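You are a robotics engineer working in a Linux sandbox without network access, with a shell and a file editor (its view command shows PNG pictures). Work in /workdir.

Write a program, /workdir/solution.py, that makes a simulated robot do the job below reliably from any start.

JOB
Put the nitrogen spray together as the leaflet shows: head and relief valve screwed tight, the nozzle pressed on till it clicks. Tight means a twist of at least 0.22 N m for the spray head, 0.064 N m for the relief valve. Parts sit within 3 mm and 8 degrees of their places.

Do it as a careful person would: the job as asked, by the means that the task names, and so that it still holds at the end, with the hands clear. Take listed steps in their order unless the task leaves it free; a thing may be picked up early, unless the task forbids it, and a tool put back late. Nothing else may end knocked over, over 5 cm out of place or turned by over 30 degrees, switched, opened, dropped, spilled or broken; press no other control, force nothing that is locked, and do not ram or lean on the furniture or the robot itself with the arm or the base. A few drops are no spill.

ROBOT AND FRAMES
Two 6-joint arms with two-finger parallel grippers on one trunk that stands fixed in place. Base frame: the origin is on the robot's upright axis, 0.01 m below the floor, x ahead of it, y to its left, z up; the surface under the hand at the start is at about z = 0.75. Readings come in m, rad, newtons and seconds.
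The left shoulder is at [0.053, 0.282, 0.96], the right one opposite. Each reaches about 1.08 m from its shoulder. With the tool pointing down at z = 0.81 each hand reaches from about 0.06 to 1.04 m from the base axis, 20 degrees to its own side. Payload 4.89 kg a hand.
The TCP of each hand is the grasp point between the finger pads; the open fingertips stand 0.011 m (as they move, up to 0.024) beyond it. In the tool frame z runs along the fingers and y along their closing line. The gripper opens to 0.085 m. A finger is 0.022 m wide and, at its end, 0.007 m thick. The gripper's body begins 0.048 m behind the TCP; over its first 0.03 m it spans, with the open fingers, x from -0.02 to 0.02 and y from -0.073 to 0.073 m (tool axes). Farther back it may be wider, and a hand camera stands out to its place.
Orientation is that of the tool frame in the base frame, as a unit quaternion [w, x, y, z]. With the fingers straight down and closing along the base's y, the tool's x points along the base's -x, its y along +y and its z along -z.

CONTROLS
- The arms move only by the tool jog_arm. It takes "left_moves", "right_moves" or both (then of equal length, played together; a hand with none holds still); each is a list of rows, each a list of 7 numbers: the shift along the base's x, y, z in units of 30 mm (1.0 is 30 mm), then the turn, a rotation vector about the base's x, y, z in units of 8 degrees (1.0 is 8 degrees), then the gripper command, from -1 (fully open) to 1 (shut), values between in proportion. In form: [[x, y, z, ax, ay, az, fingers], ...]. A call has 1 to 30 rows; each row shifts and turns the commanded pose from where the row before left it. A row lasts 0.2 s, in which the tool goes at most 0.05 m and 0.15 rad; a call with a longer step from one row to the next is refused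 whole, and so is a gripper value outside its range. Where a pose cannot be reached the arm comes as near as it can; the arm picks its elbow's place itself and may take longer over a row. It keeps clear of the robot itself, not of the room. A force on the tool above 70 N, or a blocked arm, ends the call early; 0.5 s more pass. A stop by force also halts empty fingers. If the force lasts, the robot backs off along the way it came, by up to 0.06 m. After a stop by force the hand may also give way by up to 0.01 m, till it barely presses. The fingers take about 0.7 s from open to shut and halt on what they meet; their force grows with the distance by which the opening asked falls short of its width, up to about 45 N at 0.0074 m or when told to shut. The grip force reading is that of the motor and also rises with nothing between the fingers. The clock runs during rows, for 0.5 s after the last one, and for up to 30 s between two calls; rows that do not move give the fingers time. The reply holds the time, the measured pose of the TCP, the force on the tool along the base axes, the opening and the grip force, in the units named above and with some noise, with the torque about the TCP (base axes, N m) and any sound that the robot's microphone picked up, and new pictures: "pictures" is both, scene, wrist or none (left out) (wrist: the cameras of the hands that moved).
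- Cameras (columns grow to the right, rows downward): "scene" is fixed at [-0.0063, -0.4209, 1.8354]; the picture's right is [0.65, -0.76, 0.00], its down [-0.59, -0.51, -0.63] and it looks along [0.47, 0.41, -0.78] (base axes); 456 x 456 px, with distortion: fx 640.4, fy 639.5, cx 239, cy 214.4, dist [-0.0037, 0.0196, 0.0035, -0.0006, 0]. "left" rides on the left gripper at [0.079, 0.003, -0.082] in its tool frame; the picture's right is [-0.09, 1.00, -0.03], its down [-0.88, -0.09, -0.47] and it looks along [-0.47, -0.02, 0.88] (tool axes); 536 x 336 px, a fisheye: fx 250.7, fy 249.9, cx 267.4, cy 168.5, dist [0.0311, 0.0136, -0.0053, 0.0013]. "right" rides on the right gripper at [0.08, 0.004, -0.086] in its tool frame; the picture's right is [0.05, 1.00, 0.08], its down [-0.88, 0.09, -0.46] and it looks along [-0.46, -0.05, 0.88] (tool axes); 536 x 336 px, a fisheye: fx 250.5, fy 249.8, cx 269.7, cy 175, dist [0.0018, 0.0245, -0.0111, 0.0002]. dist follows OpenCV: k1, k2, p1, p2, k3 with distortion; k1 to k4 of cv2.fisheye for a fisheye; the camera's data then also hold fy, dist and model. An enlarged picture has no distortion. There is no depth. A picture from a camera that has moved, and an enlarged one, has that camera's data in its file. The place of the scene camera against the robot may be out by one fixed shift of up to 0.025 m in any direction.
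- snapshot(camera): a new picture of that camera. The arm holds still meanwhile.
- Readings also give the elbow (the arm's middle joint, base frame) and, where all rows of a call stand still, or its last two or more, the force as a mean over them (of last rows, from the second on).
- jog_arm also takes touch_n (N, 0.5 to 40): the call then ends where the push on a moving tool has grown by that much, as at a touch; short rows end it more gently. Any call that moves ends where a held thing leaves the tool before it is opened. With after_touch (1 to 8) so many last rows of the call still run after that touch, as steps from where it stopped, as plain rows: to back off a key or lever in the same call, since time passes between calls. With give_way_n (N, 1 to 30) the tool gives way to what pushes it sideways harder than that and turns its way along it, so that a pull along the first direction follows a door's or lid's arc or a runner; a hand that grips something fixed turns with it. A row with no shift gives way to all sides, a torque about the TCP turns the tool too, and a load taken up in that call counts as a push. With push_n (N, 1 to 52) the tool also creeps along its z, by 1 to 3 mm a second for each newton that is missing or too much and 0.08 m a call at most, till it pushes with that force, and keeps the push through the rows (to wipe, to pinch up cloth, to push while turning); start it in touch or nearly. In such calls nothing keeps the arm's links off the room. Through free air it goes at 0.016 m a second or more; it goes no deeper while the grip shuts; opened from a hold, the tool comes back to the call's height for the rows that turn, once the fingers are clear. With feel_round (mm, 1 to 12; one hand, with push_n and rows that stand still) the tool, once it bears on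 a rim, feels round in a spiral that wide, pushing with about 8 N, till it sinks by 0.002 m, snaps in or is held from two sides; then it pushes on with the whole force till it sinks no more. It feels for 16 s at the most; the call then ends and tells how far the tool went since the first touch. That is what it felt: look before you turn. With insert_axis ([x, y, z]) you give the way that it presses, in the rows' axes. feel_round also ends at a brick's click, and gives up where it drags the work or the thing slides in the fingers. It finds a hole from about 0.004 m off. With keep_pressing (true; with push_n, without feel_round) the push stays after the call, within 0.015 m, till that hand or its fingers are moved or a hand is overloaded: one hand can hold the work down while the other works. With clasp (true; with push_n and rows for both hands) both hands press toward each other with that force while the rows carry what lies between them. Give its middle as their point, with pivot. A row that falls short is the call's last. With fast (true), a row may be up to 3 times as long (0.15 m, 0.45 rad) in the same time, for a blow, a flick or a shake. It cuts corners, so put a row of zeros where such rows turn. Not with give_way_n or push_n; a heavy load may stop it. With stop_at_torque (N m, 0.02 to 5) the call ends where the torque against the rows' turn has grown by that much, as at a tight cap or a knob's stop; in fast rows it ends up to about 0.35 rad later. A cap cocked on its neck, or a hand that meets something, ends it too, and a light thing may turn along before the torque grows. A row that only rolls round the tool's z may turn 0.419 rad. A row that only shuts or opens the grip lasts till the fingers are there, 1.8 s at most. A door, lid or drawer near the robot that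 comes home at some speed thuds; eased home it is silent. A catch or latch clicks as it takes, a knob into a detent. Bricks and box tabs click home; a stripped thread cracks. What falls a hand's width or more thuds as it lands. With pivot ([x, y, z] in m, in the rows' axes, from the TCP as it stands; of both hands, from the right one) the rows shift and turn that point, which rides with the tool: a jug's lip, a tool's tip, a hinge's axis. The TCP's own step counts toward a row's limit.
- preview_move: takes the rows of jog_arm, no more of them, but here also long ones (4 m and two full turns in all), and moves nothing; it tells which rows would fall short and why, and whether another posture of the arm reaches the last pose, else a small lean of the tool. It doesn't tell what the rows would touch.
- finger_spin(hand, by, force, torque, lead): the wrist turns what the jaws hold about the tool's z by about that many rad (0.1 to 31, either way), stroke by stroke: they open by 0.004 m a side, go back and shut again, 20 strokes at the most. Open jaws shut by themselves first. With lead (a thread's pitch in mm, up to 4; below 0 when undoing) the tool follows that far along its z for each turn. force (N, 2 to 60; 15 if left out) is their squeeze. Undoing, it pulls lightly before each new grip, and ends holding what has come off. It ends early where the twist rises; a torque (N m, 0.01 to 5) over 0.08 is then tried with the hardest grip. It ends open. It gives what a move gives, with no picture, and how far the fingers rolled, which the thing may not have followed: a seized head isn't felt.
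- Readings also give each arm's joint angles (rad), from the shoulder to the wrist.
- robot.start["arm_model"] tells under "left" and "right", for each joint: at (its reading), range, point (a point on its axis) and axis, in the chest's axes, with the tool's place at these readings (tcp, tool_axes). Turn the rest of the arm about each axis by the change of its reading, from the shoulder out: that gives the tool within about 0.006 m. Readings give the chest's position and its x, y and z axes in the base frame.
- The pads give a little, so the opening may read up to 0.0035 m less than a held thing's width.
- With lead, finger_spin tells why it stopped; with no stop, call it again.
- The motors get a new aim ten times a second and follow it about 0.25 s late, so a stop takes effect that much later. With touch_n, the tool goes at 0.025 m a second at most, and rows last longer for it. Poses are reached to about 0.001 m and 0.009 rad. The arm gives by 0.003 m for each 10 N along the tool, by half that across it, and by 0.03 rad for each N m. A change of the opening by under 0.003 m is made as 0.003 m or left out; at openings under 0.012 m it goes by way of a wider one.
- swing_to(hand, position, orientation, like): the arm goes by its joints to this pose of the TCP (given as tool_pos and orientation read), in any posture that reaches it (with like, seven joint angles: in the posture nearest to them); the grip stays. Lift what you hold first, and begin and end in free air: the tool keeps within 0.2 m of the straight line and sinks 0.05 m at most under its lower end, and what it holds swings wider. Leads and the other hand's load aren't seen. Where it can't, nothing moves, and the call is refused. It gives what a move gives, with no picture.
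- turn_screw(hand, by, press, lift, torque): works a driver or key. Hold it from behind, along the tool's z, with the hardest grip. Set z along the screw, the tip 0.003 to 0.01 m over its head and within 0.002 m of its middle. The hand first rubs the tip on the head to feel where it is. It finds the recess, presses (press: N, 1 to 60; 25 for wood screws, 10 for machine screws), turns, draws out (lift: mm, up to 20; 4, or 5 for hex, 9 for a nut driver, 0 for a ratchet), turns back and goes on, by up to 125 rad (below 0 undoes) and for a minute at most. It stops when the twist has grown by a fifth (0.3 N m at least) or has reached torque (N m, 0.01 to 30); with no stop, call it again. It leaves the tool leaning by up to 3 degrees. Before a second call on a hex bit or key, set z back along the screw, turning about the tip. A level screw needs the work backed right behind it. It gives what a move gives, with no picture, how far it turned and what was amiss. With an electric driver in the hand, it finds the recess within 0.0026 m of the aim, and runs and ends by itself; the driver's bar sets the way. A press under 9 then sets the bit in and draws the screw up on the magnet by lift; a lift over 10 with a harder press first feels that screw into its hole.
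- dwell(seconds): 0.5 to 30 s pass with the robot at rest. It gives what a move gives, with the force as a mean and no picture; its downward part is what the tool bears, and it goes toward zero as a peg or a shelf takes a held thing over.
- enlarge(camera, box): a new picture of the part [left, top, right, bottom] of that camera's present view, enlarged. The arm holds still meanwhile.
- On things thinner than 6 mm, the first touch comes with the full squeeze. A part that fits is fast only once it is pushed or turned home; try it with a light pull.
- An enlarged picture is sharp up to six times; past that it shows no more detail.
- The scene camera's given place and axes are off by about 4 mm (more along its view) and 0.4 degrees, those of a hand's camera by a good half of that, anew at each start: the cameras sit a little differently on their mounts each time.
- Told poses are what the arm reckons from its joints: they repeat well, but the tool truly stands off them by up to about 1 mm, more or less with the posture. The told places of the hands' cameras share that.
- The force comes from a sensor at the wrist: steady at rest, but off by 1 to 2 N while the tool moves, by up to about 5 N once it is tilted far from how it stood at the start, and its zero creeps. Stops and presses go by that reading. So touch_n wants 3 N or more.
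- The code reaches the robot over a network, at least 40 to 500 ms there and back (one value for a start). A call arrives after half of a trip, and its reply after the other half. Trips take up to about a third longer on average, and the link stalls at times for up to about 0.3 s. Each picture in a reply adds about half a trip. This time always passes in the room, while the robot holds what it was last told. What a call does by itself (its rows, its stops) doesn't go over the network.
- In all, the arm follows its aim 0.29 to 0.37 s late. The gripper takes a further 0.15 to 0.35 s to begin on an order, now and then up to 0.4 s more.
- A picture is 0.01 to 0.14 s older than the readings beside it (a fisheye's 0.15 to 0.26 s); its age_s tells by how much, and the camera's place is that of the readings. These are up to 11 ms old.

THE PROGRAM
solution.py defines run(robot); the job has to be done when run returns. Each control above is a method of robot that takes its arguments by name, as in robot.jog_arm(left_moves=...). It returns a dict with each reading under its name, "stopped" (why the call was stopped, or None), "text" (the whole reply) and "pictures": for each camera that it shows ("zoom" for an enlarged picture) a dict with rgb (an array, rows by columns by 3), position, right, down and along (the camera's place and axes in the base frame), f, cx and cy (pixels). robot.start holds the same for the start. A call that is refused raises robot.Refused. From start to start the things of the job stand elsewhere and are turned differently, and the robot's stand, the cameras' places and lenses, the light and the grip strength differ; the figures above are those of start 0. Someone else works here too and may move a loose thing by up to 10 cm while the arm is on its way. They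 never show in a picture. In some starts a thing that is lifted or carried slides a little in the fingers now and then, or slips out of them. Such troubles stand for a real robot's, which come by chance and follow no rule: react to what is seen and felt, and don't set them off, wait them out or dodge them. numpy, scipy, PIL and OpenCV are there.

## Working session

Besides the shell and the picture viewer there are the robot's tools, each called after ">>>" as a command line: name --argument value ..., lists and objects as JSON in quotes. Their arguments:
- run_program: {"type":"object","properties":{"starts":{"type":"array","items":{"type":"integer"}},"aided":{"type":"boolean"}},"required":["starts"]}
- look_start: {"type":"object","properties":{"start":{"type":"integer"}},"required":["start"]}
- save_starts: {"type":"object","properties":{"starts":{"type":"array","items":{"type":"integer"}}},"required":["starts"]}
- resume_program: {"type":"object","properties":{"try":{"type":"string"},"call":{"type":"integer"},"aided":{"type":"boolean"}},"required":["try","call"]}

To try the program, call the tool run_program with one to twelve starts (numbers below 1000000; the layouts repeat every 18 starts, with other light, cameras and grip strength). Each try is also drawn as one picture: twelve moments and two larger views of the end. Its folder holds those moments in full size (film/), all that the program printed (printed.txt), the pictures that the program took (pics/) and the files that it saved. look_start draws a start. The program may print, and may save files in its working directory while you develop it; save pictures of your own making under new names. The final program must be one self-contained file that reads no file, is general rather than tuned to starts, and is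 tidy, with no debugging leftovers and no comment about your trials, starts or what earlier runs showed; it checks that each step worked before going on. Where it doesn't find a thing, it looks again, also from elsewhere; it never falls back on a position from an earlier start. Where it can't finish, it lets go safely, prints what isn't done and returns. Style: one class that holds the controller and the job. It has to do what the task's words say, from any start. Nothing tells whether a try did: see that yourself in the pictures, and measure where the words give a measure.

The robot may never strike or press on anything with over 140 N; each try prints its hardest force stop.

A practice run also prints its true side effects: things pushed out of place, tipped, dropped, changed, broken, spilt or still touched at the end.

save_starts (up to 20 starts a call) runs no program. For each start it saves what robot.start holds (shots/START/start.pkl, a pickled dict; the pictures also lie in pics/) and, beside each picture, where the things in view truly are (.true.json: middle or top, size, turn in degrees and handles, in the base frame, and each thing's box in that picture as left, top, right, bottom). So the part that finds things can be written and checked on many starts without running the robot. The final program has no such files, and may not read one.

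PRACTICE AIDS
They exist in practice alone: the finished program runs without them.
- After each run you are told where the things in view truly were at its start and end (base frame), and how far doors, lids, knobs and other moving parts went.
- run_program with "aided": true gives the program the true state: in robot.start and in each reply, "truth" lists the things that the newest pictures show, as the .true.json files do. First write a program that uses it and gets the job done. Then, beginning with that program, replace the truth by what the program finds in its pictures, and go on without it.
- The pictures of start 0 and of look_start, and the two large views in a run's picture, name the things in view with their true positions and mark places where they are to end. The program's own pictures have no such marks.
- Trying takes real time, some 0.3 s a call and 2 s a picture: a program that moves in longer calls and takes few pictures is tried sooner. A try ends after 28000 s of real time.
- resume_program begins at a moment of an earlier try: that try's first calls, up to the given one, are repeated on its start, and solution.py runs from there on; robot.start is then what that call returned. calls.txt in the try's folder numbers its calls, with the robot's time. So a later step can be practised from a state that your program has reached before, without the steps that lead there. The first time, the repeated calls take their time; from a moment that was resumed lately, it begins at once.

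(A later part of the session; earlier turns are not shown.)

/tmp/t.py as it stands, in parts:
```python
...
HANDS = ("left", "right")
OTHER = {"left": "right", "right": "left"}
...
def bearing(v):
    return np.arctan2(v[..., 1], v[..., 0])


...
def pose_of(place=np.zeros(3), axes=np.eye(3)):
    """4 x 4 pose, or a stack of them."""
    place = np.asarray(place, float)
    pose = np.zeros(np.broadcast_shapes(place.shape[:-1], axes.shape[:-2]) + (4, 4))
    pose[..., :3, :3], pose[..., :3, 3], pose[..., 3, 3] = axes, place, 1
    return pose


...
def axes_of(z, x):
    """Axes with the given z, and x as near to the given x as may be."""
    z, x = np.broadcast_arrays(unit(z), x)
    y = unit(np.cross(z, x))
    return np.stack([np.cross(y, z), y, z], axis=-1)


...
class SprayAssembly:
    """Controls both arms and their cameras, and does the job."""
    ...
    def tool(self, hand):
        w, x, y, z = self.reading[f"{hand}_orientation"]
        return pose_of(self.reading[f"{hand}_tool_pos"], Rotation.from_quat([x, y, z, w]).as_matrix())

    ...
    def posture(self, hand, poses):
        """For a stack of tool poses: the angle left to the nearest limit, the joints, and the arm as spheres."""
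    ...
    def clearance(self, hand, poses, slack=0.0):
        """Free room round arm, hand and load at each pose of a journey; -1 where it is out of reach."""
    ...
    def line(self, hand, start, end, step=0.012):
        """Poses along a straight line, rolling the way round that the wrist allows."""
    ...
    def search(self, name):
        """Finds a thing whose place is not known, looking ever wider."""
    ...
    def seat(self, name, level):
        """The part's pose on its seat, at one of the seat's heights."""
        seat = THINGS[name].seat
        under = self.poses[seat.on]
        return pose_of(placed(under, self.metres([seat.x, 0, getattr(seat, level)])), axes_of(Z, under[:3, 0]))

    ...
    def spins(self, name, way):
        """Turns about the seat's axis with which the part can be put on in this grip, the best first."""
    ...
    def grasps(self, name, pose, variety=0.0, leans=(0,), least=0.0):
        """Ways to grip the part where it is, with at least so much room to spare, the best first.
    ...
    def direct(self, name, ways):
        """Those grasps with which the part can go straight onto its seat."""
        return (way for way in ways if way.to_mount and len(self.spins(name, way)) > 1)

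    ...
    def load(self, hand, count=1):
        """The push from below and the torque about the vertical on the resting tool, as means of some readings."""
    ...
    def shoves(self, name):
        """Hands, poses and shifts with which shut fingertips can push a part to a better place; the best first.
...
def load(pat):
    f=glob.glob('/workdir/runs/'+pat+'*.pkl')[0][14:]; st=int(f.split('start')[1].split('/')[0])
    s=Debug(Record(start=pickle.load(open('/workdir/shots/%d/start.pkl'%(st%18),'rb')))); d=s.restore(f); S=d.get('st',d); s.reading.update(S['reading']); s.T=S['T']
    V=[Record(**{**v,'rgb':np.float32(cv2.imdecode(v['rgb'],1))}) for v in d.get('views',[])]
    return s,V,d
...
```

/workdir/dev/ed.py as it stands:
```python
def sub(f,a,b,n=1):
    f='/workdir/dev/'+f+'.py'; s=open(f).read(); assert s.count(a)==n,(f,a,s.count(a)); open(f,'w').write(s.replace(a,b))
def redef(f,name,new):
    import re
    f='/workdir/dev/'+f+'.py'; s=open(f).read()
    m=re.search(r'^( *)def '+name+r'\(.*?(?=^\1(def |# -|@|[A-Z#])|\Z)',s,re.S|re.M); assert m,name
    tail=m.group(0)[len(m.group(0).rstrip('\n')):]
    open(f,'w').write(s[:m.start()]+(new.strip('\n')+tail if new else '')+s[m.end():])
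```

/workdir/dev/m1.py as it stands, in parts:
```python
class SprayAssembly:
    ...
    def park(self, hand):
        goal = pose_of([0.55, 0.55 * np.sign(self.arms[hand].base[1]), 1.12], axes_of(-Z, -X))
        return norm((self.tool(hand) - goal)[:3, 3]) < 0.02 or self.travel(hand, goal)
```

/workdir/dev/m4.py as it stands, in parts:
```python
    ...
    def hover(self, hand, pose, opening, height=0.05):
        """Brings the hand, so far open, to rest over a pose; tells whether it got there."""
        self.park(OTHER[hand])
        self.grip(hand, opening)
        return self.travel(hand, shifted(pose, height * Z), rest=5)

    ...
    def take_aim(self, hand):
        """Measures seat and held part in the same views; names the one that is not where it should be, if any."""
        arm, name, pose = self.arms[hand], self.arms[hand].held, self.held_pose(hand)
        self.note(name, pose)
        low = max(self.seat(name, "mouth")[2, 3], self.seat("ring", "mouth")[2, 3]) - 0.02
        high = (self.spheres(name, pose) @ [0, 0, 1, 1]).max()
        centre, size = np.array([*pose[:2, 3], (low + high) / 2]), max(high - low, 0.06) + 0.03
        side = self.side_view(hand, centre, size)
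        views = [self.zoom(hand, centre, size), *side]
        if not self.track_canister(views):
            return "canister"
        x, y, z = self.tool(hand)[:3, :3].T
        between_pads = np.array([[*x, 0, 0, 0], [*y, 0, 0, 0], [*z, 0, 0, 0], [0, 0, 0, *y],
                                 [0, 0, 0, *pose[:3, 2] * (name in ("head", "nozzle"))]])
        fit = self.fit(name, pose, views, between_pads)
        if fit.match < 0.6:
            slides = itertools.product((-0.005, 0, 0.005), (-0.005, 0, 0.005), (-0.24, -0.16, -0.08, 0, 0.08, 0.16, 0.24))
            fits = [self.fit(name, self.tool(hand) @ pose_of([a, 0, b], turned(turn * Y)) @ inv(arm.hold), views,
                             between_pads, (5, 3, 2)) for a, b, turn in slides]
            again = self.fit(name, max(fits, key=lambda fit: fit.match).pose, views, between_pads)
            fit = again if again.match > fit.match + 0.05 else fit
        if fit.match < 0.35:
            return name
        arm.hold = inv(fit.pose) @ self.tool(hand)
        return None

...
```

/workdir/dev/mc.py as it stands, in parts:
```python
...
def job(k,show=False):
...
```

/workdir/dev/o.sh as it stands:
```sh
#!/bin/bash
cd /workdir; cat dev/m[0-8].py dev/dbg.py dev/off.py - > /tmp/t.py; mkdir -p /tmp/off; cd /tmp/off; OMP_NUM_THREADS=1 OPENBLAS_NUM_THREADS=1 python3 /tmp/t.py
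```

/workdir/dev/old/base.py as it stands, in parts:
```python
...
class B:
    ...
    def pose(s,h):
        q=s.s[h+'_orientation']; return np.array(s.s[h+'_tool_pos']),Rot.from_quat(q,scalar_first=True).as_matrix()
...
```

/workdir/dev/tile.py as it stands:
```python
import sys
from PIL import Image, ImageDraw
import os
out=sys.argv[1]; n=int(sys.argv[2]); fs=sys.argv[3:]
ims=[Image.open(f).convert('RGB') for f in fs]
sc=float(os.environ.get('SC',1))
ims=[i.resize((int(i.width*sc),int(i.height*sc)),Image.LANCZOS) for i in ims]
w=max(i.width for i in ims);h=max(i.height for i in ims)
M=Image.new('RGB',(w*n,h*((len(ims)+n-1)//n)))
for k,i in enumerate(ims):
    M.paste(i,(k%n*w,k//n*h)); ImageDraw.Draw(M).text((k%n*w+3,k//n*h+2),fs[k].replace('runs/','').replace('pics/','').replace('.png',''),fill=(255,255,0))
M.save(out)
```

```bash
cd /workdir/dev; ./o.sh <<'E'
for f in ('041_start19/26_aim','041_start19/27_insp','041_start19/state_250','041_start19/state_259'):
    s,V,d=load(f)
    for h in HANDS:
        P=s.posture(h,s.tool(h)[None]); print(f,h,s.tool(h)[:3,3],'z',s.tool(h)[:3,2],'x',s.tool(h)[:3,0],'slack',P.slack,'J',P.joints[0],'\n   real',s.reading[h+'_joint angles'])
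    goal = pose_of([0.55, -0.55, 1.12], axes_of(-Z, -X))
    print(s.posture('right',goal[None]).joints)
    L=s.line('right',s.tool('right'),goal,0.05); P=s.posture('right',L); print(np.c_[P.joints,P.slack,s.clearance('right',L,-9)])
E
```

```text
041_start19/26_aim left [ 0.6868 -0.0345  1.0588] z [ 0.1749  0.2906 -0.9407] x [-0.5427  0.8257  0.1542] slack [0.6021] J [-0.5602  0.7252  0.8221  1.5406  1.9168  0.4522] 
   real [0.56, 0.726, 0.0, 0.822, 1.541, 1.918, -0.452]
041_start19/26_aim right [0.6188 0.0211 0.9054] z [ 0.3088 -0.9345 -0.1773] x [-0.0602  0.1668 -0.9841] slack [0.166] J [0.7802 1.1779 0.6026 0.5944 2.6496 2.794 ] 
   real [0.78, 1.178, 0.0, 0.604, 0.595, 2.649, 2.794]
[[-0.5265 -0.006   1.635   1.629   1.5708 -0.5265]]
[[ 0.7802  1.1779  0.6026  0.5944  2.6496  2.794   0.166   0.0098]
 [ 0.7378  0.9483  0.9782  0.9809  2.6397  2.4768  0.1811 -0.0009]
 [ 0.6875  0.7771  1.2317  1.2929  2.61    2.1641  0.2069 -0.0178]
 [ 0.628   0.6336  1.4226  1.548   2.5612  1.8658  0.2483 -0.0238]
 [ 0.5579  0.5062  1.5702  1.7481  2.4952  1.5858  0.3024 -0.0042]
 [ 0.4758  0.3894  1.6843  1.8955  2.4137  1.3231  0.3653 -0.0102]
 [ 0.3805  0.2809  1.7697  1.9936  2.3189  1.0742  0.433  -0.0307]
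 [ 0.2714  0.1817  1.8284  2.0459  2.2127  0.835   0.501  -0.0241]
 [ 0.149   0.095   1.8611  2.0563  2.0978  0.6015  0.5643  0.0176]
 [ 0.0155  0.0253  1.8677  2.0288  1.9785  0.371   0.618   0.0685]
 [-0.1248 -0.0225  1.8481  1.9676  1.8601  0.1422  0.6585  0.1278]
 [-0.2659 -0.0446  1.8024  1.8774  1.749  -0.0848  0.6842  0.1604]
 [-0.4016 -0.039   1.7312  1.763   1.6512 -0.3085  0.6968  0.1604]
 [-0.5265 -0.006   1.635   1.629   1.5708 -0.5265  0.7     0.1604]]
041_start19/27_insp left [ 0.6852 -0.0316  1.0577] z [ 0.1704  0.295  -0.9402] x [-0.5339  0.8296  0.1635] slack [0.6128] J [-0.5585  0.7199  0.8328  1.5401  1.9182  0.4637] 
   real [0.559, 0.721, 0.0, 0.833, 1.541, 1.918, -0.464]
041_start19/27_insp right [0.6072 0.0565 0.8807] z [ 0.3085 -0.9335 -0.1828] x [-0.0524  0.1752 -0.9831] slack [0.1354] J [0.82   1.3144 0.383  0.496  2.6109 2.8246] 
   real [0.82, 1.311, 0.0, 0.389, 0.501, 2.613, 2.822]
[[-0.5265 -0.006   1.635   1.629   1.5708 -0.5265]]
[[ 0.82    1.3144  0.383   0.496   2.6109  2.8246  0.1354  0.0144]
 [ 0.7805  1.0456  0.8469  0.9001  2.6058  2.5455  0.2105 -0.0039]
 [ 0.7343  0.8649  1.1254  1.2029  2.5852  2.2652  0.2281 -0.0042]
 [ 0.6801  0.7159  1.3335  1.4545  2.5489  1.991   0.2586 -0.0196]
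 [ 0.6169  0.5849  1.4968  1.6607  2.4975  1.7273  0.3005 -0.0063]
 [ 0.5433  0.4653  1.6261  1.8227  2.432   1.4753  0.3515  0.0026]
 [ 0.4582  0.3541  1.7269  1.9413  2.3536  1.2341  0.4089 -0.0061]
 [ 0.3605  0.2508  1.8019  2.0183  2.2636  1.0014  0.4695 -0.0297]
 [ 0.2501  0.157   1.8521  2.0557  2.1636  0.7745  0.5294 -0.013 ]
 [ 0.1279  0.076   1.8775  2.0559  2.0563  0.5514  0.5844  0.0302]
 [-0.0037  0.0121  1.8781  2.0222  1.9455  0.3303  0.6306  0.0792]
 [-0.1404 -0.0303  1.8538  1.9585  1.8364  0.1108  0.6649  0.137 ]
 [-0.2767 -0.0481  1.8048  1.8689  1.7344 -0.1064  0.6866  0.1604]
 [-0.4069 -0.0398  1.7317  1.7578  1.6448 -0.3195  0.6973  0.1604]
 [-0.5265 -0.006   1.635   1.629   1.5708 -0.5265  0.7     0.1604]]
041_start19/state_250 left [ 0.7272 -0.003   0.996 ] z [-0.3042 -0.5335 -0.7892] x [ 0.3897  0.6863 -0.6141] slack [0.5111] J [-0.2086  0.782   0.9201  1.4693  0.946   1.9545] 
   real [0.209, 0.782, 0.0, 0.922, 1.471, 0.946, -1.953]
041_start19/state_250 right [0.6071 0.0566 0.8807] z [ 0.3085 -0.9335 -0.1828] x [-0.0524  0.1752 -0.9831] slack [0.1353] J [0.8202 1.3146 0.3825 0.4956 2.6107 2.8247] 
   real [0.82, 1.312, 0.0, 0.387, 0.499, 2.613, 2.822]
[[-0.5265 -0.006   1.635   1.629   1.5708 -0.5265]]
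[[ 0.8202  1.3146  0.3825  0.4956  2.6107  2.8247  0.1353  0.0155]
 [ 0.7807  1.0457  0.8466  0.8998  2.6057  2.5456  0.2106 -0.0029]
 [ 0.7344  0.8649  1.1252  1.2026  2.5851  2.2655  0.2282  0.0013]
 [ 0.6803  0.716   1.3334  1.4543  2.5488  1.9913  0.2587  0.0204]
 [ 0.6171  0.5849  1.4967  1.6605  2.4974  1.7275  0.3005  0.0367]
 [ 0.5435  0.4653  1.626   1.8225  2.432   1.4755  0.3515  0.0677]
 [ 0.4583  0.3541  1.7269  1.9412  2.3536  1.2343  0.4089  0.1086]
 [ 0.3607  0.2507  1.8019  2.0182  2.2636  1.0015  0.4695  0.1542]
 [ 0.2502  0.1569  1.8521  2.0556  2.1636  0.7747  0.5294  0.1604]
 [ 0.128   0.0759  1.8776  2.0558  2.0563  0.5515  0.5844  0.1604]
 [-0.0037  0.012   1.8782  2.0222  1.9456  0.3304  0.6306  0.1604]
 [-0.1404 -0.0304  1.8538  1.9585  1.8364  0.1109  0.6649  0.1604]
 [-0.2767 -0.0481  1.8048  1.8689  1.7344 -0.1063  0.6866  0.1604]
 [-0.4069 -0.0398  1.7317  1.7578  1.6448 -0.3195  0.6973  0.1604]
 [-0.5265 -0.006   1.635   1.629   1.5708 -0.5265  0.7     0.1604]]
041_start19/state_259 left [ 0.6517 -0.0852  0.9925] z [ 0.1716  0.2931 -0.9406] x [-0.9852  0.0531 -0.1632] slack [0.6413] J [-0.6394  0.7682  0.9085  1.6372  1.9152 -0.6178] 
   real [0.639, 0.77, 0.0, 0.908, 1.637, 1.915, 0.618]
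041_start19/state_259 right [0.6071 0.0566 0.8807] z [ 0.3085 -0.9335 -0.1828] x [-0.0524  0.1752 -0.9831] slack [0.1353] J [0.8202 1.3146 0.3825 0.4956 2.6107 2.8247] 
   real [0.82, 1.312, 0.0, 0.387, 0.499, 2.613, 2.822]
[[-0.5265 -0.006   1.635   1.629   1.5708 -0.5265]]
[[ 0.8202  1.3146  0.3825  0.4956  2.6107  2.8247  0.1353  0.016 ]
 [ 0.7807  1.0457  0.8466  0.8998  2.6057  2.5456  0.2106 -0.0029]
 [ 0.7344  0.8649  1.1252  1.2026  2.5851  2.2655  0.2282 -0.0295]
 [ 0.6803  0.716   1.3334  1.4543  2.5488  1.9913  0.2587 -0.0447]
 [ 0.6171  0.5849  1.4967  1.6605  2.4974  1.7275  0.3005 -0.045 ]
 [ 0.5435  0.4653  1.626   1.8225  2.432   1.4755  0.3515 -0.0424]
 [ 0.4583  0.3541  1.7269  1.9412  2.3536  1.2343  0.4089 -0.0791]
 [ 0.3607  0.2507  1.8019  2.0182  2.2636  1.0015  0.4695 -0.1016]
 [ 0.2502  0.1569  1.8521  2.0556  2.1636  0.7747  0.5294 -0.077 ]
 [ 0.128   0.0759  1.8776  2.0558  2.0563  0.5515  0.5844 -0.0301]
 [-0.0037  0.012   1.8782  2.0222  1.9456  0.3304  0.6306  0.0217]
 [-0.1404 -0.0304  1.8538  1.9585  1.8364  0.1109  0.6649  0.0842]
 [-0.2767 -0.0481  1.8048  1.8689  1.7344 -0.1063  0.6866  0.15  ]
 [-0.4069 -0.0398  1.7317  1.7578  1.6448 -0.3195  0.6973  0.1604]
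 [-0.5265 -0.006   1.635   1.629   1.5708 -0.5265  0.7     0.1604]]
```

View /workdir/runs/041_start19/film.png

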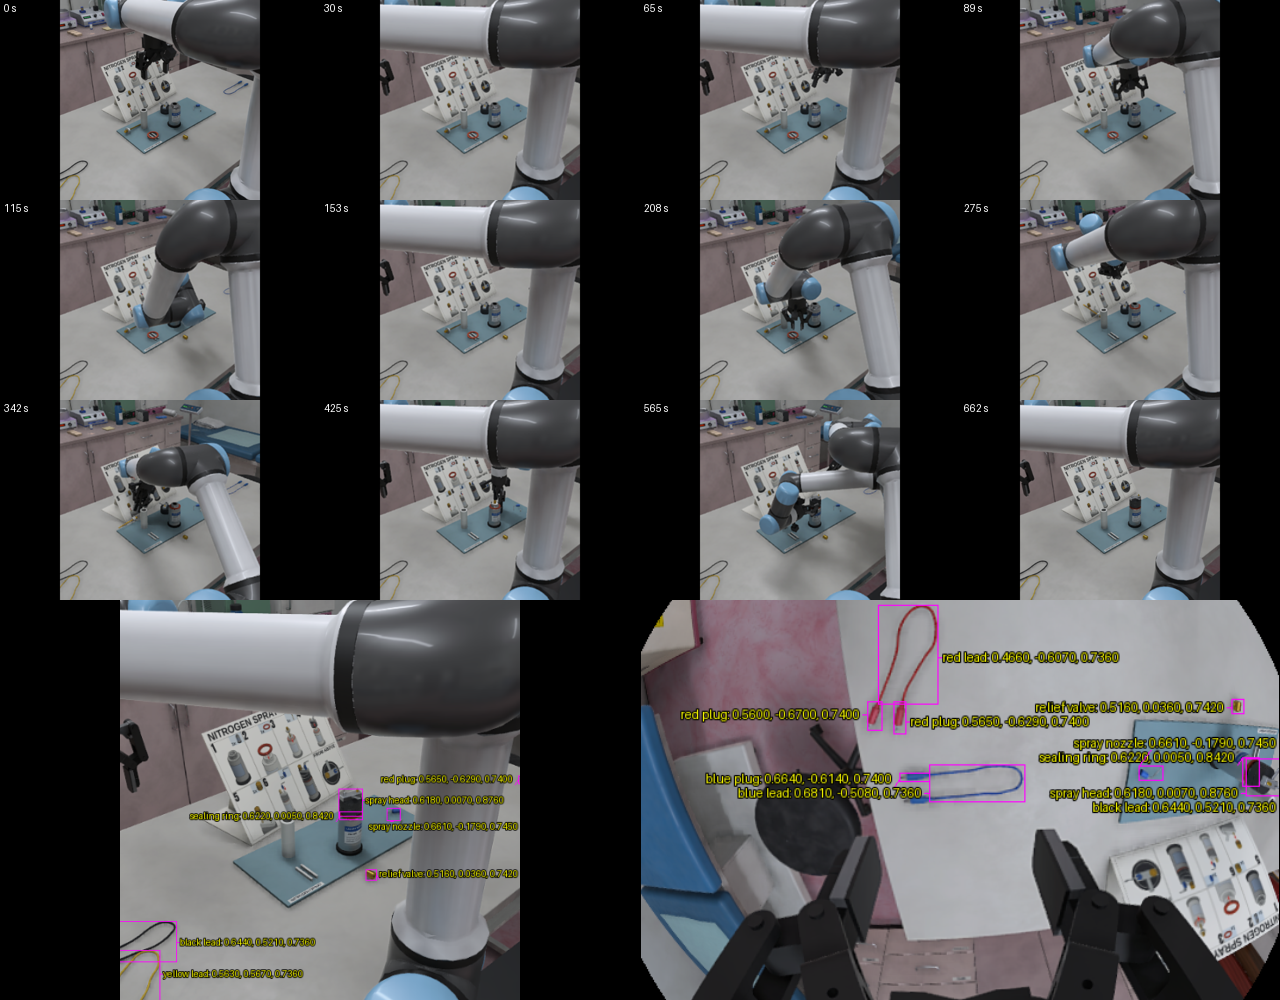

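```bash
cd /workdir; sed -n '/DONE head/,$p' runs/041_start26/log.txt | cut -c1-190 | grep -v track | head -90
```

```text
 224  529s DONE head
 248  563s UNDO head 44 33 26 19 15 17 15 12 11 9
 251  569s MOUNTED head [0.0 -0.0 -5.3] cpu 16
 258  586s   run left True 7 of 280 z 164.8 [0.5 -0.4 0.0] F [0.0, -0.1, 2.6] T [0.01, -0.1, -0.13] w 0.054
 272  604s   tighten 0.413 zero -0.013 7 34 45 1deg F [-7.0, 0.3, 43.2] [0.5 -0.3 -2.7]
 282  621s 26_inspect_head True m 0.72 alt 0.00 at [0.745 0.177 0.86 ] ax [ 0. -0.  1.] err [0.4 -0.5 0.2] tilt 0
 282  621s HOME head True [0.0 0.0 -1.0] 173.5
 282  621s   TRUE canister [0.745, 0.177, 0.811] yaw 101.0 tilt 0 [0.75, 0.871]| head [0.745, 0.172, 0.888] yaw -174.0 tilt 0 [0.86, 0.916]|
 282  621s DONE head
 289  638s 27_pick_valve True left tilt 12 cam -1.0 open 26 m 0.75 moved [2.3 -0.9 0.0] w 0.0175 36.4
 294  652s 28_aim_valve None can [0.58, 0.59, 0.7] [-0.2 -0.2] part [0.91] [-0.0 0.2 0.1] 1.7deg
 298  673s   touch valve [-113.2 -43.9 -150.5]
 300  677s put down valve [0.6493 0.1344 0.7586]
 306  689s 29_inspect_valve True m 0.81 alt 0.00 at [0.649 0.135 0.76 ] ax [-0.51  0.86 -0.04] err [-0.4 0.6 0.2] tilt 92
 318  720s 30_pick_valve True right tilt 24 cam -0.9 open 26 m 0.79 moved [-0.3 0.2 0.0] w 0.0175 36.9
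 323  731s 31_aim_valve None can [0.41, 0.52, 0.77] [-0.3 1.3] part [0.69] [-0.9 2.6 2.3] 2.6deg
 332  744s   touch valve [-0.5 -0.0 6.7]
 337  750s 32_aim_valve None can [0.42, 0.58, 0.71] [0.5 -0.8] part [0.71] [0.1 -0.0 -0.5] 0.2deg
 346  763s   touch valve [-0.5 0.2 7.0]
 354  774s   touch valve [0.6 -0.2 6.9]
 358  779s   touch valve [-0.5 1.0 6.8]
 363  786s   touch valve [-0.4 -0.6 6.8]
 366  790s   touch valve [1.1 -0.5 7.0]
 371  796s 33_aim_valve None can [0.38, 0.54, 0.75] [-0.1 0.1] part [0.69] [0.4 0.0 0.1] 0.2deg
 376  804s   touch valve [0.1 0.2 6.6]
 379  808s   touch valve [-0.5 0.5 6.6]
 386  818s   touch valve [-0.7 -0.5 6.6]
 389  822s   touch valve [0.7 -0.5 6.7]
 392  826s   touch valve [0.8 0.7 6.5]
 397  832s 34_aim_valve None can [0.4, 0.52, 0.75] [-0.1 -0.0] part [0.64] [0.7 -0.9 -0.2] 1.1deg
 405  844s   touch valve [0.1 -0.2 6.1]
 410  851s   touch valve [-1.5 0.1 6.3]
 418  862s   touch valve [-0.5 -1.1 6.3]
 426  873s   touch valve [0.5 -0.3 6.4]
 434  884s   touch valve [1.0 1.2 6.2]
 439  889s 35_aim_valve None can [0.42, 0.55, 0.76] [-0.0 0.0] part [0.71] [-0.5 0.6 0.5] 1.1deg
 444  897s   touch valve [0.0 0.3 6.7]
 452  908s   touch valve [-1.5 -1.1 6.4]
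 455  912s   touch valve [1.1 -0.5 6.5]
 463  923s   touch valve [0.3 0.2 6.5]
 471  934s   touch valve [-1.0 0.7 6.5]
 476  950s   touch valve [-112.6 -45.7 -151.4]
 478  954s put down valve [0.6498 0.133  0.7576]
 486  980s 36_inspect_valve True m 0.80 alt 0.00 at [0.652 0.135 0.759] ax [-0.47  0.88 -0.01] err [0.5 0.3 0.2] tilt 92
 495 1004s 37_pick_valve True right tilt 24 cam -0.9 open 26 m 0.71 moved [-0.4 0.2 0.0] w 0.0175 37.2
 500 1015s 38_aim_valve None can [0.45, 0.54, 0.74] [0.2 0.4] part [0.64] [-0.5 2.4 2.5] 1.3deg
 509 1028s   touch valve [0.3 0.2 6.8]
 514 1036s 39_aim_valve None can [0.49, 0.52, 0.67] [-0.2 -0.6] part [0.71] [1.2 -1.9 -1.5] 2.8deg
 523 1050s   touch valve [-0.5 -0.6 1.1]
 532 1070s 40_inspect_valve True m 0.78 alt 0.00 at [0.762 0.178 0.909] ax [-0.02 -0.01  1.  ] err [-0.3 0.5 0.1] tilt 0
 532 1070s MOUNTED valve [0.0 -0.3 0.1] cpu 22
 546 1112s   run left False 325 of 325 z 189.6 [0.0 0.2 -0.9] F [-0.5, -1.6, 8.2] T [-0.13, -0.06, 0.04] w 0.0181
 558 1156s   run left False 324 of 325 z 188.6 [0.3 -0.6 -1.0] F [2.3, 0.3, 7.8] T [-0.18, -0.12, 0.02] w 0.0175
 569 1196s   run left False 325 of 325 z 187.6 [0.4 -0.6 -1.1] F [-0.9, 0.8, 8.5] T [0.0, 0.01, 0.01] w 0.0175
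 581 1231s   run left True 228 of 325 z 186.8 [0.5 -0.3 -0.8] F [-0.5, 0.1, 1.4] T [-0.02, -0.08, -0.05] w 0.0175
 608 1269s   tighten 0.080 zero 0.033 -3 6 6 4 7 9 9 8 8 9 10 12 9 24deg F [-0.3, -1.7, 10.0] [0.3 -0.5 -0.9]
 622 1288s   tighten 0.112 zero 0.008 2 15 2deg F [0.0, -0.7, 11.5] [-0.2 -0.2 -0.1]
 632 1303s 47_inspect_valve True m 0.82 alt 0.00 at [0.763 0.177 0.906] ax [ 0.01 -0.    1.  ] err [0.1 0.5 0.1] tilt 0
 632 1303s HOME valve True [0.0 0.0 0.3] 132.0
 632 1303s   TRUE canister [0.745, 0.177, 0.811] yaw 97.0 tilt 0 [0.75, 0.871]| head [0.746, 0.171, 0.888] yaw -178.0 tilt 0 [0.86, 0.916]| valve [0.763, 0.177, 0.917] yaw 106.0 tilt 0 [0.90
 632 1303s DONE valve
 642 1322s 48_pick_nozzle True left tilt 48 cam -0.7 open 31 m 0.66 moved [1.5 -0.4 0.0] w 0.0127 37.2
 647 1335s 49_aim_nozzle None can [0.65, 0.68, 0.69] [0.1 -1.0] part [0.91] [0.5 0.0 -1.8] 2.4deg
 656 1350s   touch nozzle [0.4 -1.1 -1.8]
 665 1370s 50_inspect_nozzle True m 0.79 alt 0.00 at [0.728 0.177 0.91 ] ax [-0.01 -0.01  1.  ] err [0.4 0.4 0.0] tilt 1
 665 1370s MOUNTED nozzle [0.1 -0.0 -2.1] cpu 25
 665 1370s press: off 1
 675 1390s TEXT ['heard: snap']
 678 1395s pressed True
 684 1406s 52_inspect_nozzle True m 0.86 alt 0.00 at [0.728 0.176 0.906] ax [ 0.   -0.01  1.  ] err [-0.1 0.8 -0.7] tilt 0
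 684 1406s HOME nozzle True [0.1 0.1 -0.2] 0.6
 684 1406s   TRUE canister [0.746, 0.177, 0.811] yaw 98.0 tilt 0 [0.75, 0.871]| head [0.746, 0.171, 0.888] yaw -178.0 tilt 0 [0.86, 0.916]| nozzle [0.713, 0.175, 0.93] yaw -178.0 tilt 0 [0.9
 684 1406s DONE nozzle
 714 1446s UNDO valve 10 13 13 9 9 10 10 5 6 4 4 2 3 0 2 1
 718 1455s END cpu 26
```

```bash
cd /workdir; grep -E "tighten" runs/041_*/log.txt | sed 's/runs.041_start//; s/.log.txt//' | cut -c1-130; grep -c "no route" runs/0[34]*/log.txt | grep -v ':0'
```

```text
18: 209  444s   tighten 0.442 zero 0.008 7 36 33 48 2deg F [-6.7, 3.6, 44.5] [0.9 -0.3 -2.3]
18: 271  532s   tighten 0.427 zero 0.003 3 30 47 1deg F [-7.5, 2.6, 43.5] [0.8 -0.2 -2.5]
18: 385  792s   tighten 0.073 zero 0.000 0 8 7 8 7 8 10 9 9 7 8 3 -1 24deg F [-2.2, -0.5, 11.5] [0.5 -0.1 -1.3]
18: 410  818s   tighten 0.080 zero 0.013 1 9 7 6 6 7 12 12 5 10 10 8 8 24deg F [-0.3, 0.2, 10.6] [0.7 -0.1 -1.4]
18: 426  837s   tighten 0.170 zero 0.010 0 11 21 4deg F [-0.6, 0.9, 11.0] [0.5 -0.6 0.1]
20: 260  640s   tighten 0.248 zero 0.022 -0 4 5 4 5 7 9 7 14 15 16 24 29 11deg F [-1.7, 0.4, 44.3] [1.8 -0.9 -2.8]
20: 281  669s   tighten 0.340 zero 0.010 2 29 38 2deg F [-4.0, 0.2, 43.8] [0.4 -0.3 -2.5]
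20: 343  773s   tighten 0.367 zero 0.003 -3 18 22 26 32 41 4deg F [-4.4, 3.0, 44.7] [1.0 -0.5 -3.2]
20: 449 1032s   tighten 0.102 zero 0.002 -0 6 5 9 9 10 8 10 11 14 12 8 11 23deg F [-0.8, -0.2, 8.8] [0.8 0.3 -0.5]
20: 466 1056s   tighten 0.137 zero 0.003 2 18 2deg F [-2.4, 0.6, 12.3] [0.2 0.0 -0.2]
21: 326  839s   tighten 0.393 zero -0.003 0 24 25 32 43 3deg F [-5.0, -2.4, 45.6] [0.8 0.4 -2.9]
21: 384  943s   tighten 0.495 zero -0.005 -0 20 54 1deg F [-5.8, -2.2, 44.2] [0.6 -0.1 -2.9]
21: 482 1197s   tighten 0.103 zero 0.010 0 7 8 10 10 9 11 9 12 11 12 14 22deg F [0.8, -1.2, 12.2] [0.6 0.1 -0.1]
22: 276  621s   tighten 0.403 zero -0.013 5 26 38 44 2deg F [-5.6, -5.4, 44.0] [0.4 0.3 -2.7]
22: 340  714s   tighten 0.387 zero -0.007 3 19 23 23 28 32 32 36 43 8deg F [-5.6, -5.1, 45.5] [1.0 0.3 -2.8]
22: 460  985s   tighten 0.103 zero -0.003 -2 6 7 9 9 10 11 12 12 12 18deg F [-1.2, -2.9, 12.5] [0.3 0.0 -0.4]
23: 294  726s   tighten 0.373 zero -0.003 5 29 29 31 41 3deg F [-4.9, 4.1, 45.5] [1.3 0.0 -2.0]
23: 354  826s   tighten 0.383 zero -0.003 2 42 0deg F [-2.9, 3.3, 43.8] [0.5 -0.3 -1.9]
23: 478 1140s   tighten 0.107 zero 0.007 -1 8 5 9 2 8 8 4 9 6 11 13 13 24deg F [1.0, -1.1, 11.4] [-0.2 -0.3 -1.1]
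24: 257  560s   tighten 0.367 zero -0.007 -1 18 23 19 32 33 39 39 39 7deg F [-3.6, 4.0, 44.6] [2.4 -0.3 -2.8]
24: 322  644s   tighten 0.383 zero -0.003 -2 31 42 1deg F [-6.6, 2.8, 43.5] [0.6 -0.3 -3.1]
24: 437  905s   tighten 0.092 zero -0.002 2 7 3 6 7 7 9 8 9 9 11 11 11 23deg F [1.3, 1.2, 11.4] [1.3 -0.2 -0.2]
24: 458  928s   tighten 0.110 zero 0.010 -1 4 5 4 5 7 7 10 15 15deg F [0.9, 1.1, 11.5] [0.8 -0.1 -0.9]
26: 214  511s   tighten 0.375 zero 0.005 6 36 42 1deg F [-4.7, 1.3, 43.0] [0.5 -0.3 -3.8]
26: 272  604s   tighten 0.413 zero -0.013 7 34 45 1deg F [-7.0, 0.3, 43.2] [0.5 -0.3 -2.7]
26: 608 1269s   tighten 0.080 zero 0.033 -3 6 6 4 7 9 9 8 8 9 10 12 9 24deg F [-0.3, -1.7, 10.0] [0.3 -0.5 -0.9]
26: 622 1288s   tighten 0.112 zero 0.008 2 15 2deg F [0.0, -0.7, 11.5] [-0.2 -0.2 -0.1]
28: 228  519s   tighten 0.397 zero -0.017 -7 15 15 17 22 32 37 44 6deg F [-3.5, -0.5, 44.0] [1.2 1.1 -2.8]
28: 293  608s   tighten 0.392 zero -0.022 -8 25 18 25 29 29 38 43 6deg F [-3.9, -1.0, 44.9] [1.0 1.2 -1.6]
28: 418  879s   tighten 0.112 zero -0.022 -1 6 6 8 9 11 9 11 10 11 10 10 15 23deg F [1.4, 1.3, 10.3] [0.2 0.0 -0.4]
32: 262  598s   tighten 0.427 zero 0.023 -2 22 25 31 34 39 37 47 6deg F [-5.7, -1.4, 46.0] [1.5 1.0 -1.2]
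32: 331  695s   tighten 0.392 zero 0.008 1 20 21 24 29 24 28 35 37 43 8deg F [-5.3, -2.3, 44.6] [1.7 1.0 -2.1]
32: 443  950s   tighten 0.075 zero 0.008 -1 4 6 5 5 7 7 7 9 7 10 7 11 24deg F [-1.3, -0.2, 10.6] [0.6 0.7 -0.4]
32: 462  972s   tighten 0.102 zero 0.008 0 8 7 11 14 7deg F [-1.3, 0.0, 10.8] [0.6 1.0 -0.1]
34: 219  514s   tighten 0.415 zero 0.005 -2 30 34 46 2deg F [-4.9, -1.6, 43.7] [0.5 0.8 -1.7]
34: 281  608s   tighten 0.358 zero -0.018 5 30 40 1deg F [-6.1, -3.3, 45.0] [0.2 0.4 -1.5]
34: 379  854s   tighten 0.198 zero -0.008 1 9 9 9 9 10 10 10 24 15deg F [-0.6, -0.2, 11.9] [0.4 0.4 -0.1]
35: 228  564s   tighten 0.455 zero 0.005 -4 20 50 1deg F [-4.7, -1.5, 45.1] [0.7 -0.1 -2.5]
35: 286  662s   tighten 0.362 zero 0.008 -2 40 0deg F [-5.3, -2.4, 43.3] [0.4 0.2 -1.8]
35: 402  979s   tighten 0.123 zero 0.007 1 9 9 11 11 11 12 16 13deg F [-2.7, 0.7, 11.5] [-0.1 1.6 -0.1]
runs/030_start4/log.txt:1
runs/038_start35/log.txt:1
runs/040_start35/log.txt:2
runs/041_start19/log.txt:13
```

```bash
cd /workdir; SC=1.2 python3 dev/tile.py view/a.png 1 runs/041_start26/31_aim_valve.jpg runs/041_start26/39_aim_valve.jpg; grep -h "aim_" runs/0[34]*/log.txt | sed 's/.*part \[[^]]*\] \[//; s/\].*//' | awk '{y=$2<0?-$2:$2; b=int(y*2); h[b]++} END{for(i=0;i<12;i++) print i/2, h[i]+0}'
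```

```text
0 114
0.5 51
1 7
1.5 1
2 2
2.5 1
3 0
3.5 0
4 0
4.5 0
5 0
5.5 0
```

View /workdir/view/a.png

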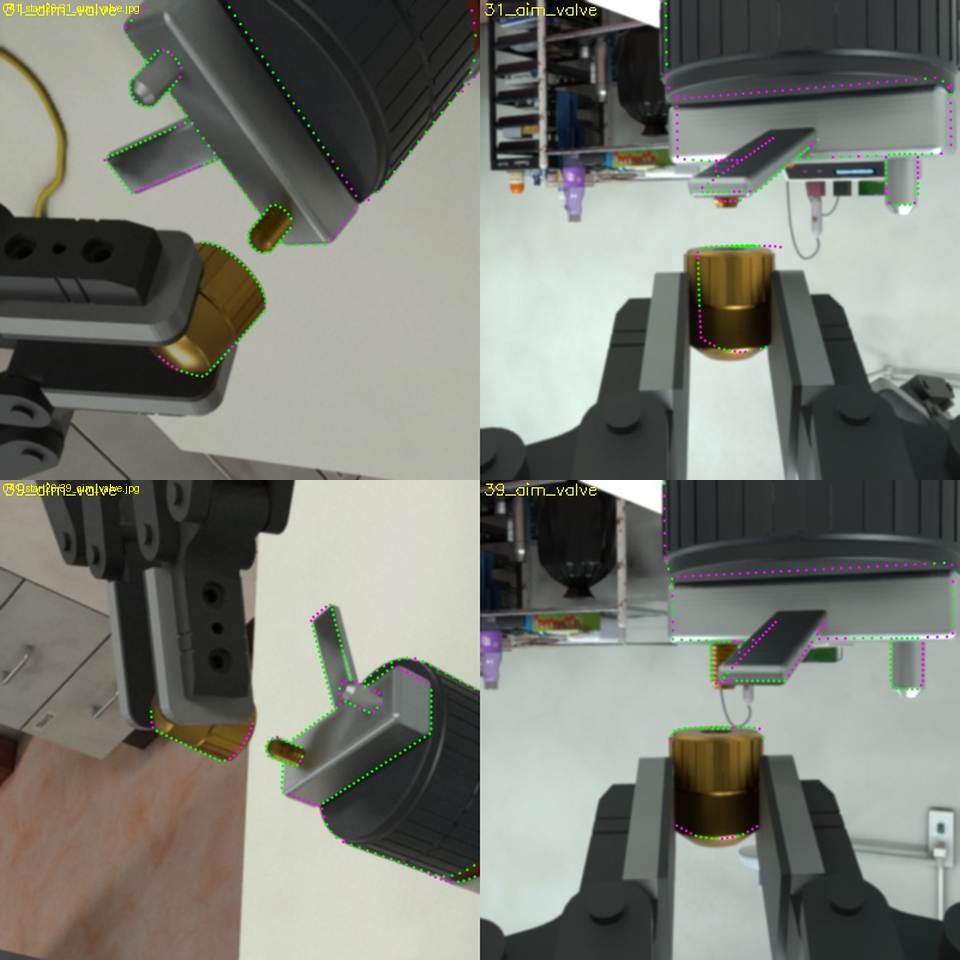

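```bash
cd /workdir; python3 - <<'E'
import re,glob
for f in sorted(glob.glob('runs/0[34]*/log.txt')):
    L=open(f).read().split('\n'); hand=''; out=[]
    for i,l in enumerate(L):
        m=re.search(r'pick_\w+ True (\w+) tilt (\S+)',l)
        if m: hand=m.group(1)[0]+m.group(2); first=True
        m=re.search(r'aim_(\w+) .*part \[[^]]*\] \[(\S+) (\S+) (\S+)\]',l)
        if m and hand and first:
            t=[re.search(r'touch \w+ \[(\S+) (\S+) (\S+)\]',x) for x in L[i+1:i+3]]; t=[x for x in t if x]
            z=float(t[0].group(3)) if t else -99
            ok=z<(17 if m.group(1)=='ring' else 3)
            out.append('%s:%s %s%s'%(m.group(1)[0],hand,m.group(3),'' if ok else '!')); first=False
    if len(out)>2: print(f[5:-8].ljust(12),' | '.join(o.ljust(11) for o in out))
E
```

```text
030_start0   r:l90 -0.5  | t:l12 0.2   | h:l90 0.3   | v:l48 0.1   | n:l35 -0.0 
030_start1   r:l90 -0.7  | t:l24 -0.4  | h:r90 0.5   | v:l35 -1.3  | n:r48 -0.6  | n:r24 -0.1 
030_start2   r:r90 -0.2  | t:r48 -0.7! | h:l90 -0.2 
030_start3   r:r90 -0.3  | t:l48 0.1   | h:l90 -0.2! | v:l48 0.3!  | n:l35 -0.1 
030_start4   r:r90 -0.4  | t:l35 -0.7  | h:r90 0.5  
031_start10  r:r90 -0.6  | t:l35 -0.4  | h:l90 -0.2  | v:l35 -0.5  | n:l48 -0.1!
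031_start11  r:r90 -0.4  | t:l35 0.4   | h:r90 -0.0  | v:l12 -0.3  | n:r12 0.1  
031_start12  r:l90 -0.0  | t:r48 -0.0  | h:r90 -1.0  | v:l90 -0.1  | n:l35 0.3  
031_start13  r:r90 -0.4  | t:r35 -0.1  | h:l70 0.1   | v:l24 -0.6! | n:l12 0.0  
031_start14  r:l90 -1.0  | t:r48 -0.3  | h:l90 -0.1  | v:r48 0.5   | n:l35 -0.2 
031_start15  r:r90 -0.8  | t:l48 -0.2  | t:l90 -0.0  | h:r90 0.4   | v:l35 -0.8  | n:r24 0.3  
031_start17  r:r90 -0.1  | r:l90 -0.3  | t:r35 -0.0  | h:r90 -0.0  | v:l35 0.4   | n:l35 0.3  
031_start5   r:r90 -0.3  | t:l35 -0.1  | h:l90 -0.8! | v:l35 0.1   | n:l24 -0.9 
031_start6   r:l90 -0.8  | t:r35 0.3   | h:l70 -1.3! | v:r48 -0.5  | n:r35 -0.5 
031_start7   r:r90 -0.0  | t:r24 0.3   | h:r90 -0.6  | v:l35 0.9!  | n:r24 0.5  
031_start8   r:l90 -0.3  | t:l35 -0.7  | h:l90 -0.0  | v:l24 -0.6! | n:l48 -0.2 
031_start9   r:l90 -0.8  | t:r35 -0.0  | t:l90 0.1   | h:l90 0.0   | v:l12 -0.3  | n:r48 0.3  
041_start18  r:l90 -0.3  | t:l12 0.2   | h:l90 -0.5  | v:l48 -0.4  | n:l35 -0.3 
041_start19  r:l90 -0.7  | t:l35 0.5   | h:r12 0.4! 
041_start20  r:r90 -0.6  | t:r35 -0.6  | t:l90 0.6   | h:l90 0.0   | v:l35 0.0   | n:l48 -0.2 
041_start21  r:r90 -0.6  | r:l90 -0.6  | t:l35 0.4   | h:l90 -0.2  | v:l48 -0.9  | n:l35 0.0  
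041_start22  r:r90 -1.3  | t:r24 0.0   | h:r90 -0.9! | v:l35 -0.5! | n:r35 0.3  
041_start23  r:r90 -0.7  | r:l90 0.5   | t:r24 -0.2  | t:l90 -0.5  | h:l90 -0.1  | v:r24 -0.3  | n:r12 0.1  
041_start24  r:l90 0.1   | t:r48 -0.8  | h:l70 0.3   | v:r48 0.7   | n:r35 0.3  
041_start26  r:l90 -0.9  | t:l35 -1.3  | h:l90 -0.1  | v:l12 0.2   | v:r24 2.6!  | v:r24 2.4!  | n:l48 0.0  
041_start28  r:r90 -0.4  | t:l35 0.5   | h:r90 0.3   | v:l48 0.7!  | n:l48 0.3  
041_start32  r:l90 -0.3  | t:l58 -0.0  | h:r70 0.0   | v:r48 0.2   | n:r48 0.3  
041_start34  r:l90 -0.4  | t:l48 -0.5  | h:r90 -0.2  | v:l12 -0.4  | n:r35 -0.2 
041_start35  r:r90 -0.8  | t:r48 -2.1  | h:r90 0.0   | v:l24 -0.3  | n:l48 -0.8 
```

```bash
cd /workdir/dev; rm -rf bak3; mkdir bak3; cp m?.py bak3/; python3 - <<'E'
from ed import *
import re
for f in ('m3','m4'):
    s=open(f+'.py').read(); print(f,s.count('self.park(OTHER[hand])')); open(f+'.py','w').write(s.replace('self.park(OTHER[hand])','self.make_room(hand)'))
open('m1.py','a').write('''
    def make_room(self, hand):
        """Parks the other hand, and this one first if it bars that one's way."""
        if not self.park(OTHER[hand]) and self.park(hand):
            self.park(OTHER[hand])
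''')
sub('m4','''        between_pads = np.array([[*x, 0, 0, 0], [*y, 0, 0, 0], [*z, 0, 0, 0], [0, 0, 0, *y],
                                 [0, 0, 0, *pose[:3, 2] * (name in ("head", "nozzle"))]])
''','''        between_pads = np.array([[*x, 0, 0, 0], [*y * (name in ("ring", "tube")), 0, 0, 0], [*z, 0, 0, 0],
                                 [0, 0, 0, *y], [0, 0, 0, *pose[:3, 2] * (name in ("head", "nozzle"))]])
''')
E
tail -c 300 m1.py; head -c 100 m2.py; (cat mc.py; echo "job(231,True)") | ./o.sh | cut -c1-150 | sed -n '/DONE valve/,$p' | head -14;  (cat mc.py; echo "job(230,True)") | ./o.sh | cut -c1-150 | sed -n '/DONE head/,$p' | head -14
```

```text
m3 3
m4 3
X))
        return norm((self.tool(hand) - goal)[:3, 3]) < 0.02 or self.travel(hand, goal)


    def make_room(self, hand):
        """Parks the other hand, and this one first if it bars that one's way."""
        if not self.park(OTHER[hand]) and self.park(hand):
            self.park(OTHER[hand])
    # ---------------------------------------------------------------- pictures

    def zoom(self, DONE valve
 True left tilt -19 cam 0.3 open 21 m 0.90 moved [0.0 0.0 0.0] w 0.0027964239171537736 0.1
  no touch nozzle [41.5 62.1 -163.4]
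put down nozzle [0.8257 0.0481 0.741 ]
 True m 0.90 alt 0.00 at [0.826 0.048 0.747] ax [ 0.84 -0.54  0.  ] err [85.9 -32.
 True left tilt -19 cam 0.3 open 21 m 0.90 moved [0.0 0.0 0.0] w 0.0027964239171537736 0.1
  no touch nozzle [41.5 62.1 -163.4]
put down nozzle [0.8257 0.0481 0.741 ]
 True m 0.90 alt 0.00 at [0.826 0.048 0.747] ax [ 0.84 -0.54  0.  ] err [85.9 -32.
 True left tilt -28 cam 0.3 open 21 m 0.90 moved [0.0 0.0 0.0] w 0.0027964239171537736 0.1
  no touch nozzle [41.5 62.1 -163.4]
put down nozzle [0.8257 0.0481 0.741 ]
 True m 0.90 alt 0.00 at [0.826 0.048 0.747] ax [ 0.84 -0.54  0.  ] err [85.9 -32.
 True left tilt -19 cam 0.3 open 21 m 0.90 moved [0.0 0.0 0.0] w 0.0027964239171537736 0.1
DONE head
no route left [0.6515 0.119  0.8286] [ 0.0447 -0.0036]
no route right [0.6515 0.119  0.8286] [ 0.1471 -0.0036]
no route left [0.6561 0.1221 0.8321] [ 0.1471 -0.0115]
no route right [0.6561 0.1221 0.8321] [ 0.1471 -0.0115]
 True m 0.90 alt 0.00 at [0.675 0.084 0.763] ax [0.34 0.94 0.  ] err [-27.5 145.5 
no route left [0.6515 0.119  0.8286] [ 0.1471 -0.0036]
no route right [0.6515 0.119  0.8286] [ 0.1471 -0.0036]
no route left [0.6561 0.1221 0.8321] [ 0.1471 -0.0115]
no route right [0.6561 0.1221 0.8321] [ 0.1471 -0.0115]
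 True m 0.90 alt 0.00 at [0.675 0.084 0.763] ax [0.34 0.94 0.  ] err [-27.5 145.5 
no route left [0.6515 0.119  0.8286] [ 0.1471 -0.0036]
no route right [0.6515 0.119  0.8286] [ 0.1471 -0.0036]
no route left [0.6561 0.1221 0.8321] [ 0.1471 -0.0115]
```

```bash
cd /workdir/dev; python3 - <<'E'
s=open('m1.py').read().replace('goal)\n\n\n    def make_room','goal)\n\n    def make_room')+'\n'; open('m1.py','w').write(s)
E
(cat mc.py; cat <<'E'
import io,contextlib,collections
for k,n in ((231,'nozzle'),(263,'nozzle'),(516,'nozzle'),(155,'nozzle'),(230,'valve'),(379,'valve')):
    with contextlib.redirect_stdout(io.StringIO()) as o: s=job(k,True)
    print(k,'can',s.poses['canister'][:3,3],'board',s.poses['board'][:3,3],np.degrees(bearing(s.poses['board'][:3,0])).round(),'head yaw',np.degrees(bearing(s.poses['head'][:3,0])).round(),'leaf gap',(s.seat(n,'clear')[:3,3]@s.leaflet[:,:3].T-s.leaflet[:,3]).round(3),'part',s.poses[n][:3,3],s.poses[n][:3,2])
    W=s.grasps(n,s.poses[n]); print('  ways',collections.Counter((w.hand,w.to_mount) for w in W),[(w.hand[0],round(np.degrees(np.arcsin(-w.hold[2,2]))),len(s.spins(n,w))) for w in W if w.to_mount], 'shoves',len(s.shoves(n)))
    if k==155: print(o.getvalue()[-600:])
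E
) | ./o.sh | cut -c1-420
```

```text
231 can [ 0.7721 -0.0007  0.7407] board [ 0.7317 -0.004   0.7407] 94.0 head yaw -48.0 leaf gap [ 0.268 -0.138 -0.315 -0.088 -0.42 ] part [0.8257 0.0481 0.747 ] [ 0.8403 -0.5421  0.    ]
  ways Counter() [] shoves 90
263 can [ 0.7667 -0.033   0.7511] board [ 0.729  -0.0337  0.7511] 89.0 head yaw -127.0 leaf gap [ 0.24  -0.274 -0.191 -0.099 -0.396] part [ 0.8152 -0.0687  0.757 ] [0.9604 0.2786 0.    ]
  ways Counter({('right', False): 6}) [] shoves 81
516 can [ 0.7801 -0.0245  0.7441] board [ 0.7407 -0.0244  0.7441] 88.0 head yaw -27.0 leaf gap [ 0.28  -0.267 -0.191 -0.094 -0.44 ] part [ 0.8602 -0.0376  0.7425] [0.9634 0.268  0.    ]
  ways Counter() [] shoves 0
155 can [0.7646 0.0524 0.7511] board [0.7269 0.0518 0.7511] 89.0 head yaw -127.0 leaf gap [ 0.24  -0.274 -0.191 -0.099 -0.396] part [0.7544 0.0391 0.898 ] [0. 0. 1.]
  ways Counter({('left', True): 52, ('right', True): 28, ('left', False): 12}) [('l', 90, 33), ('l', 90, 33), ('r', 90, 33), ('l', 90, 33), ('l', 90, 33), ('l', 90, 33), ('l', 90, 33), ('l', 70, 27), ('l', 70, 28), ('r', 90, 33), ('l', 70, 27), ('r', 90, 33), ('l', 70, 28), ('l', 70, 27), ('r', 90, 33), ('l', 70, 27), ('r', 70, 23), ('r', 90, 33), ('l', 90, 33), ('l', 90, 33), ('r', 90, 33), ('l', 90, 33), ('l', 90, 
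rr [-44.2 -50.2 150.5]
HOME valve True [0.0 0.0 1.2] -171.7
DONE valve
 True left tilt 48 cam -0.7 open 30 m 0.90 moved [0.0 0.0 0.0] w 0.011770174892092122 0.0
 None can [] [0.0 0.0] part [0.9] [0.0 -0.0 -0.0] 0.0deg
  no touch nozzle [0.0 0.0 -9.7]
 True m 0.90 alt 0.00 at [0.754 0.039 0.904] ax [ 0. -0.  1.] err [-137.1 127.3 17
MOUNTED nozzle [0.0 0.0 0.0] cpu 42
press: off 70
no route right [ 0.55 -0.55  1.12] [0.0143 0.1503]
TEXT ['heard: snap']
pressed True
 True m 0.90 alt 0.00 at [0.754 0.039 0.898] ax [0. 0. 1.] err [-132.2 111.8 172.2
HOME nozzle True [0.0 0.0 -0.0] 0.0
DONE nozzle

230 can [0.6524 0.0058 0.7542] board [0.6881 0.0128 0.7542] -77.0 head yaw -18.0 leaf gap [ 0.248 -0.123 -0.345 -0.101 -0.405] part [0.675  0.0839 0.7626] [0.3443 0.9389 0.    ]
  ways Counter() [] shoves 34
379 can [0.6335 0.0165 0.7409] board [0.6716 0.0196 0.7409] -87.0 head yaw -7.0 leaf gap [ 0.26  -0.155 -0.301 -0.098 -0.419] part [0.6723 0.0959 0.7494] [-0.2589 -0.9659  0.    ]
  ways Counter() [] shoves 62
```

```bash
cd /workdir/dev; (cat mc.py; cat <<'E'
import io,contextlib,collections
rp=SprayAssembly.resting_places
class Stop(BaseException): pass
def spy(s,h):
    P=rp(s,h); n=s.arms[h].held
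    if n=='nozzle':
        print(len(P),'held from',s.poses[n][:3,3],'x',s.poses[n][:3,0],'hold z',s.arms[h].hold[:3,2])
        H=[i for i,p in enumerate(P[:200]) if any(s.direct(n,s.grasps(n,p)))]
        print('handy',H[:20])
        for p in P[:60:8]: print(p[:3,3],p[:3,2],p[:3,0],len(s.grasps(n,p)))
        raise Stop
    return P
SprayAssembly.resting_places=spy
for k in (231,516):
    try: job(k)
    except Stop: pass
E
) | ./o.sh | cut -c1-200
```

```text
0 held from [0.8257 0.0481 0.747 ] x [0.5421 0.8403 0.    ] hold z [-0.1085 -0.9397  0.3244]
handy []
```

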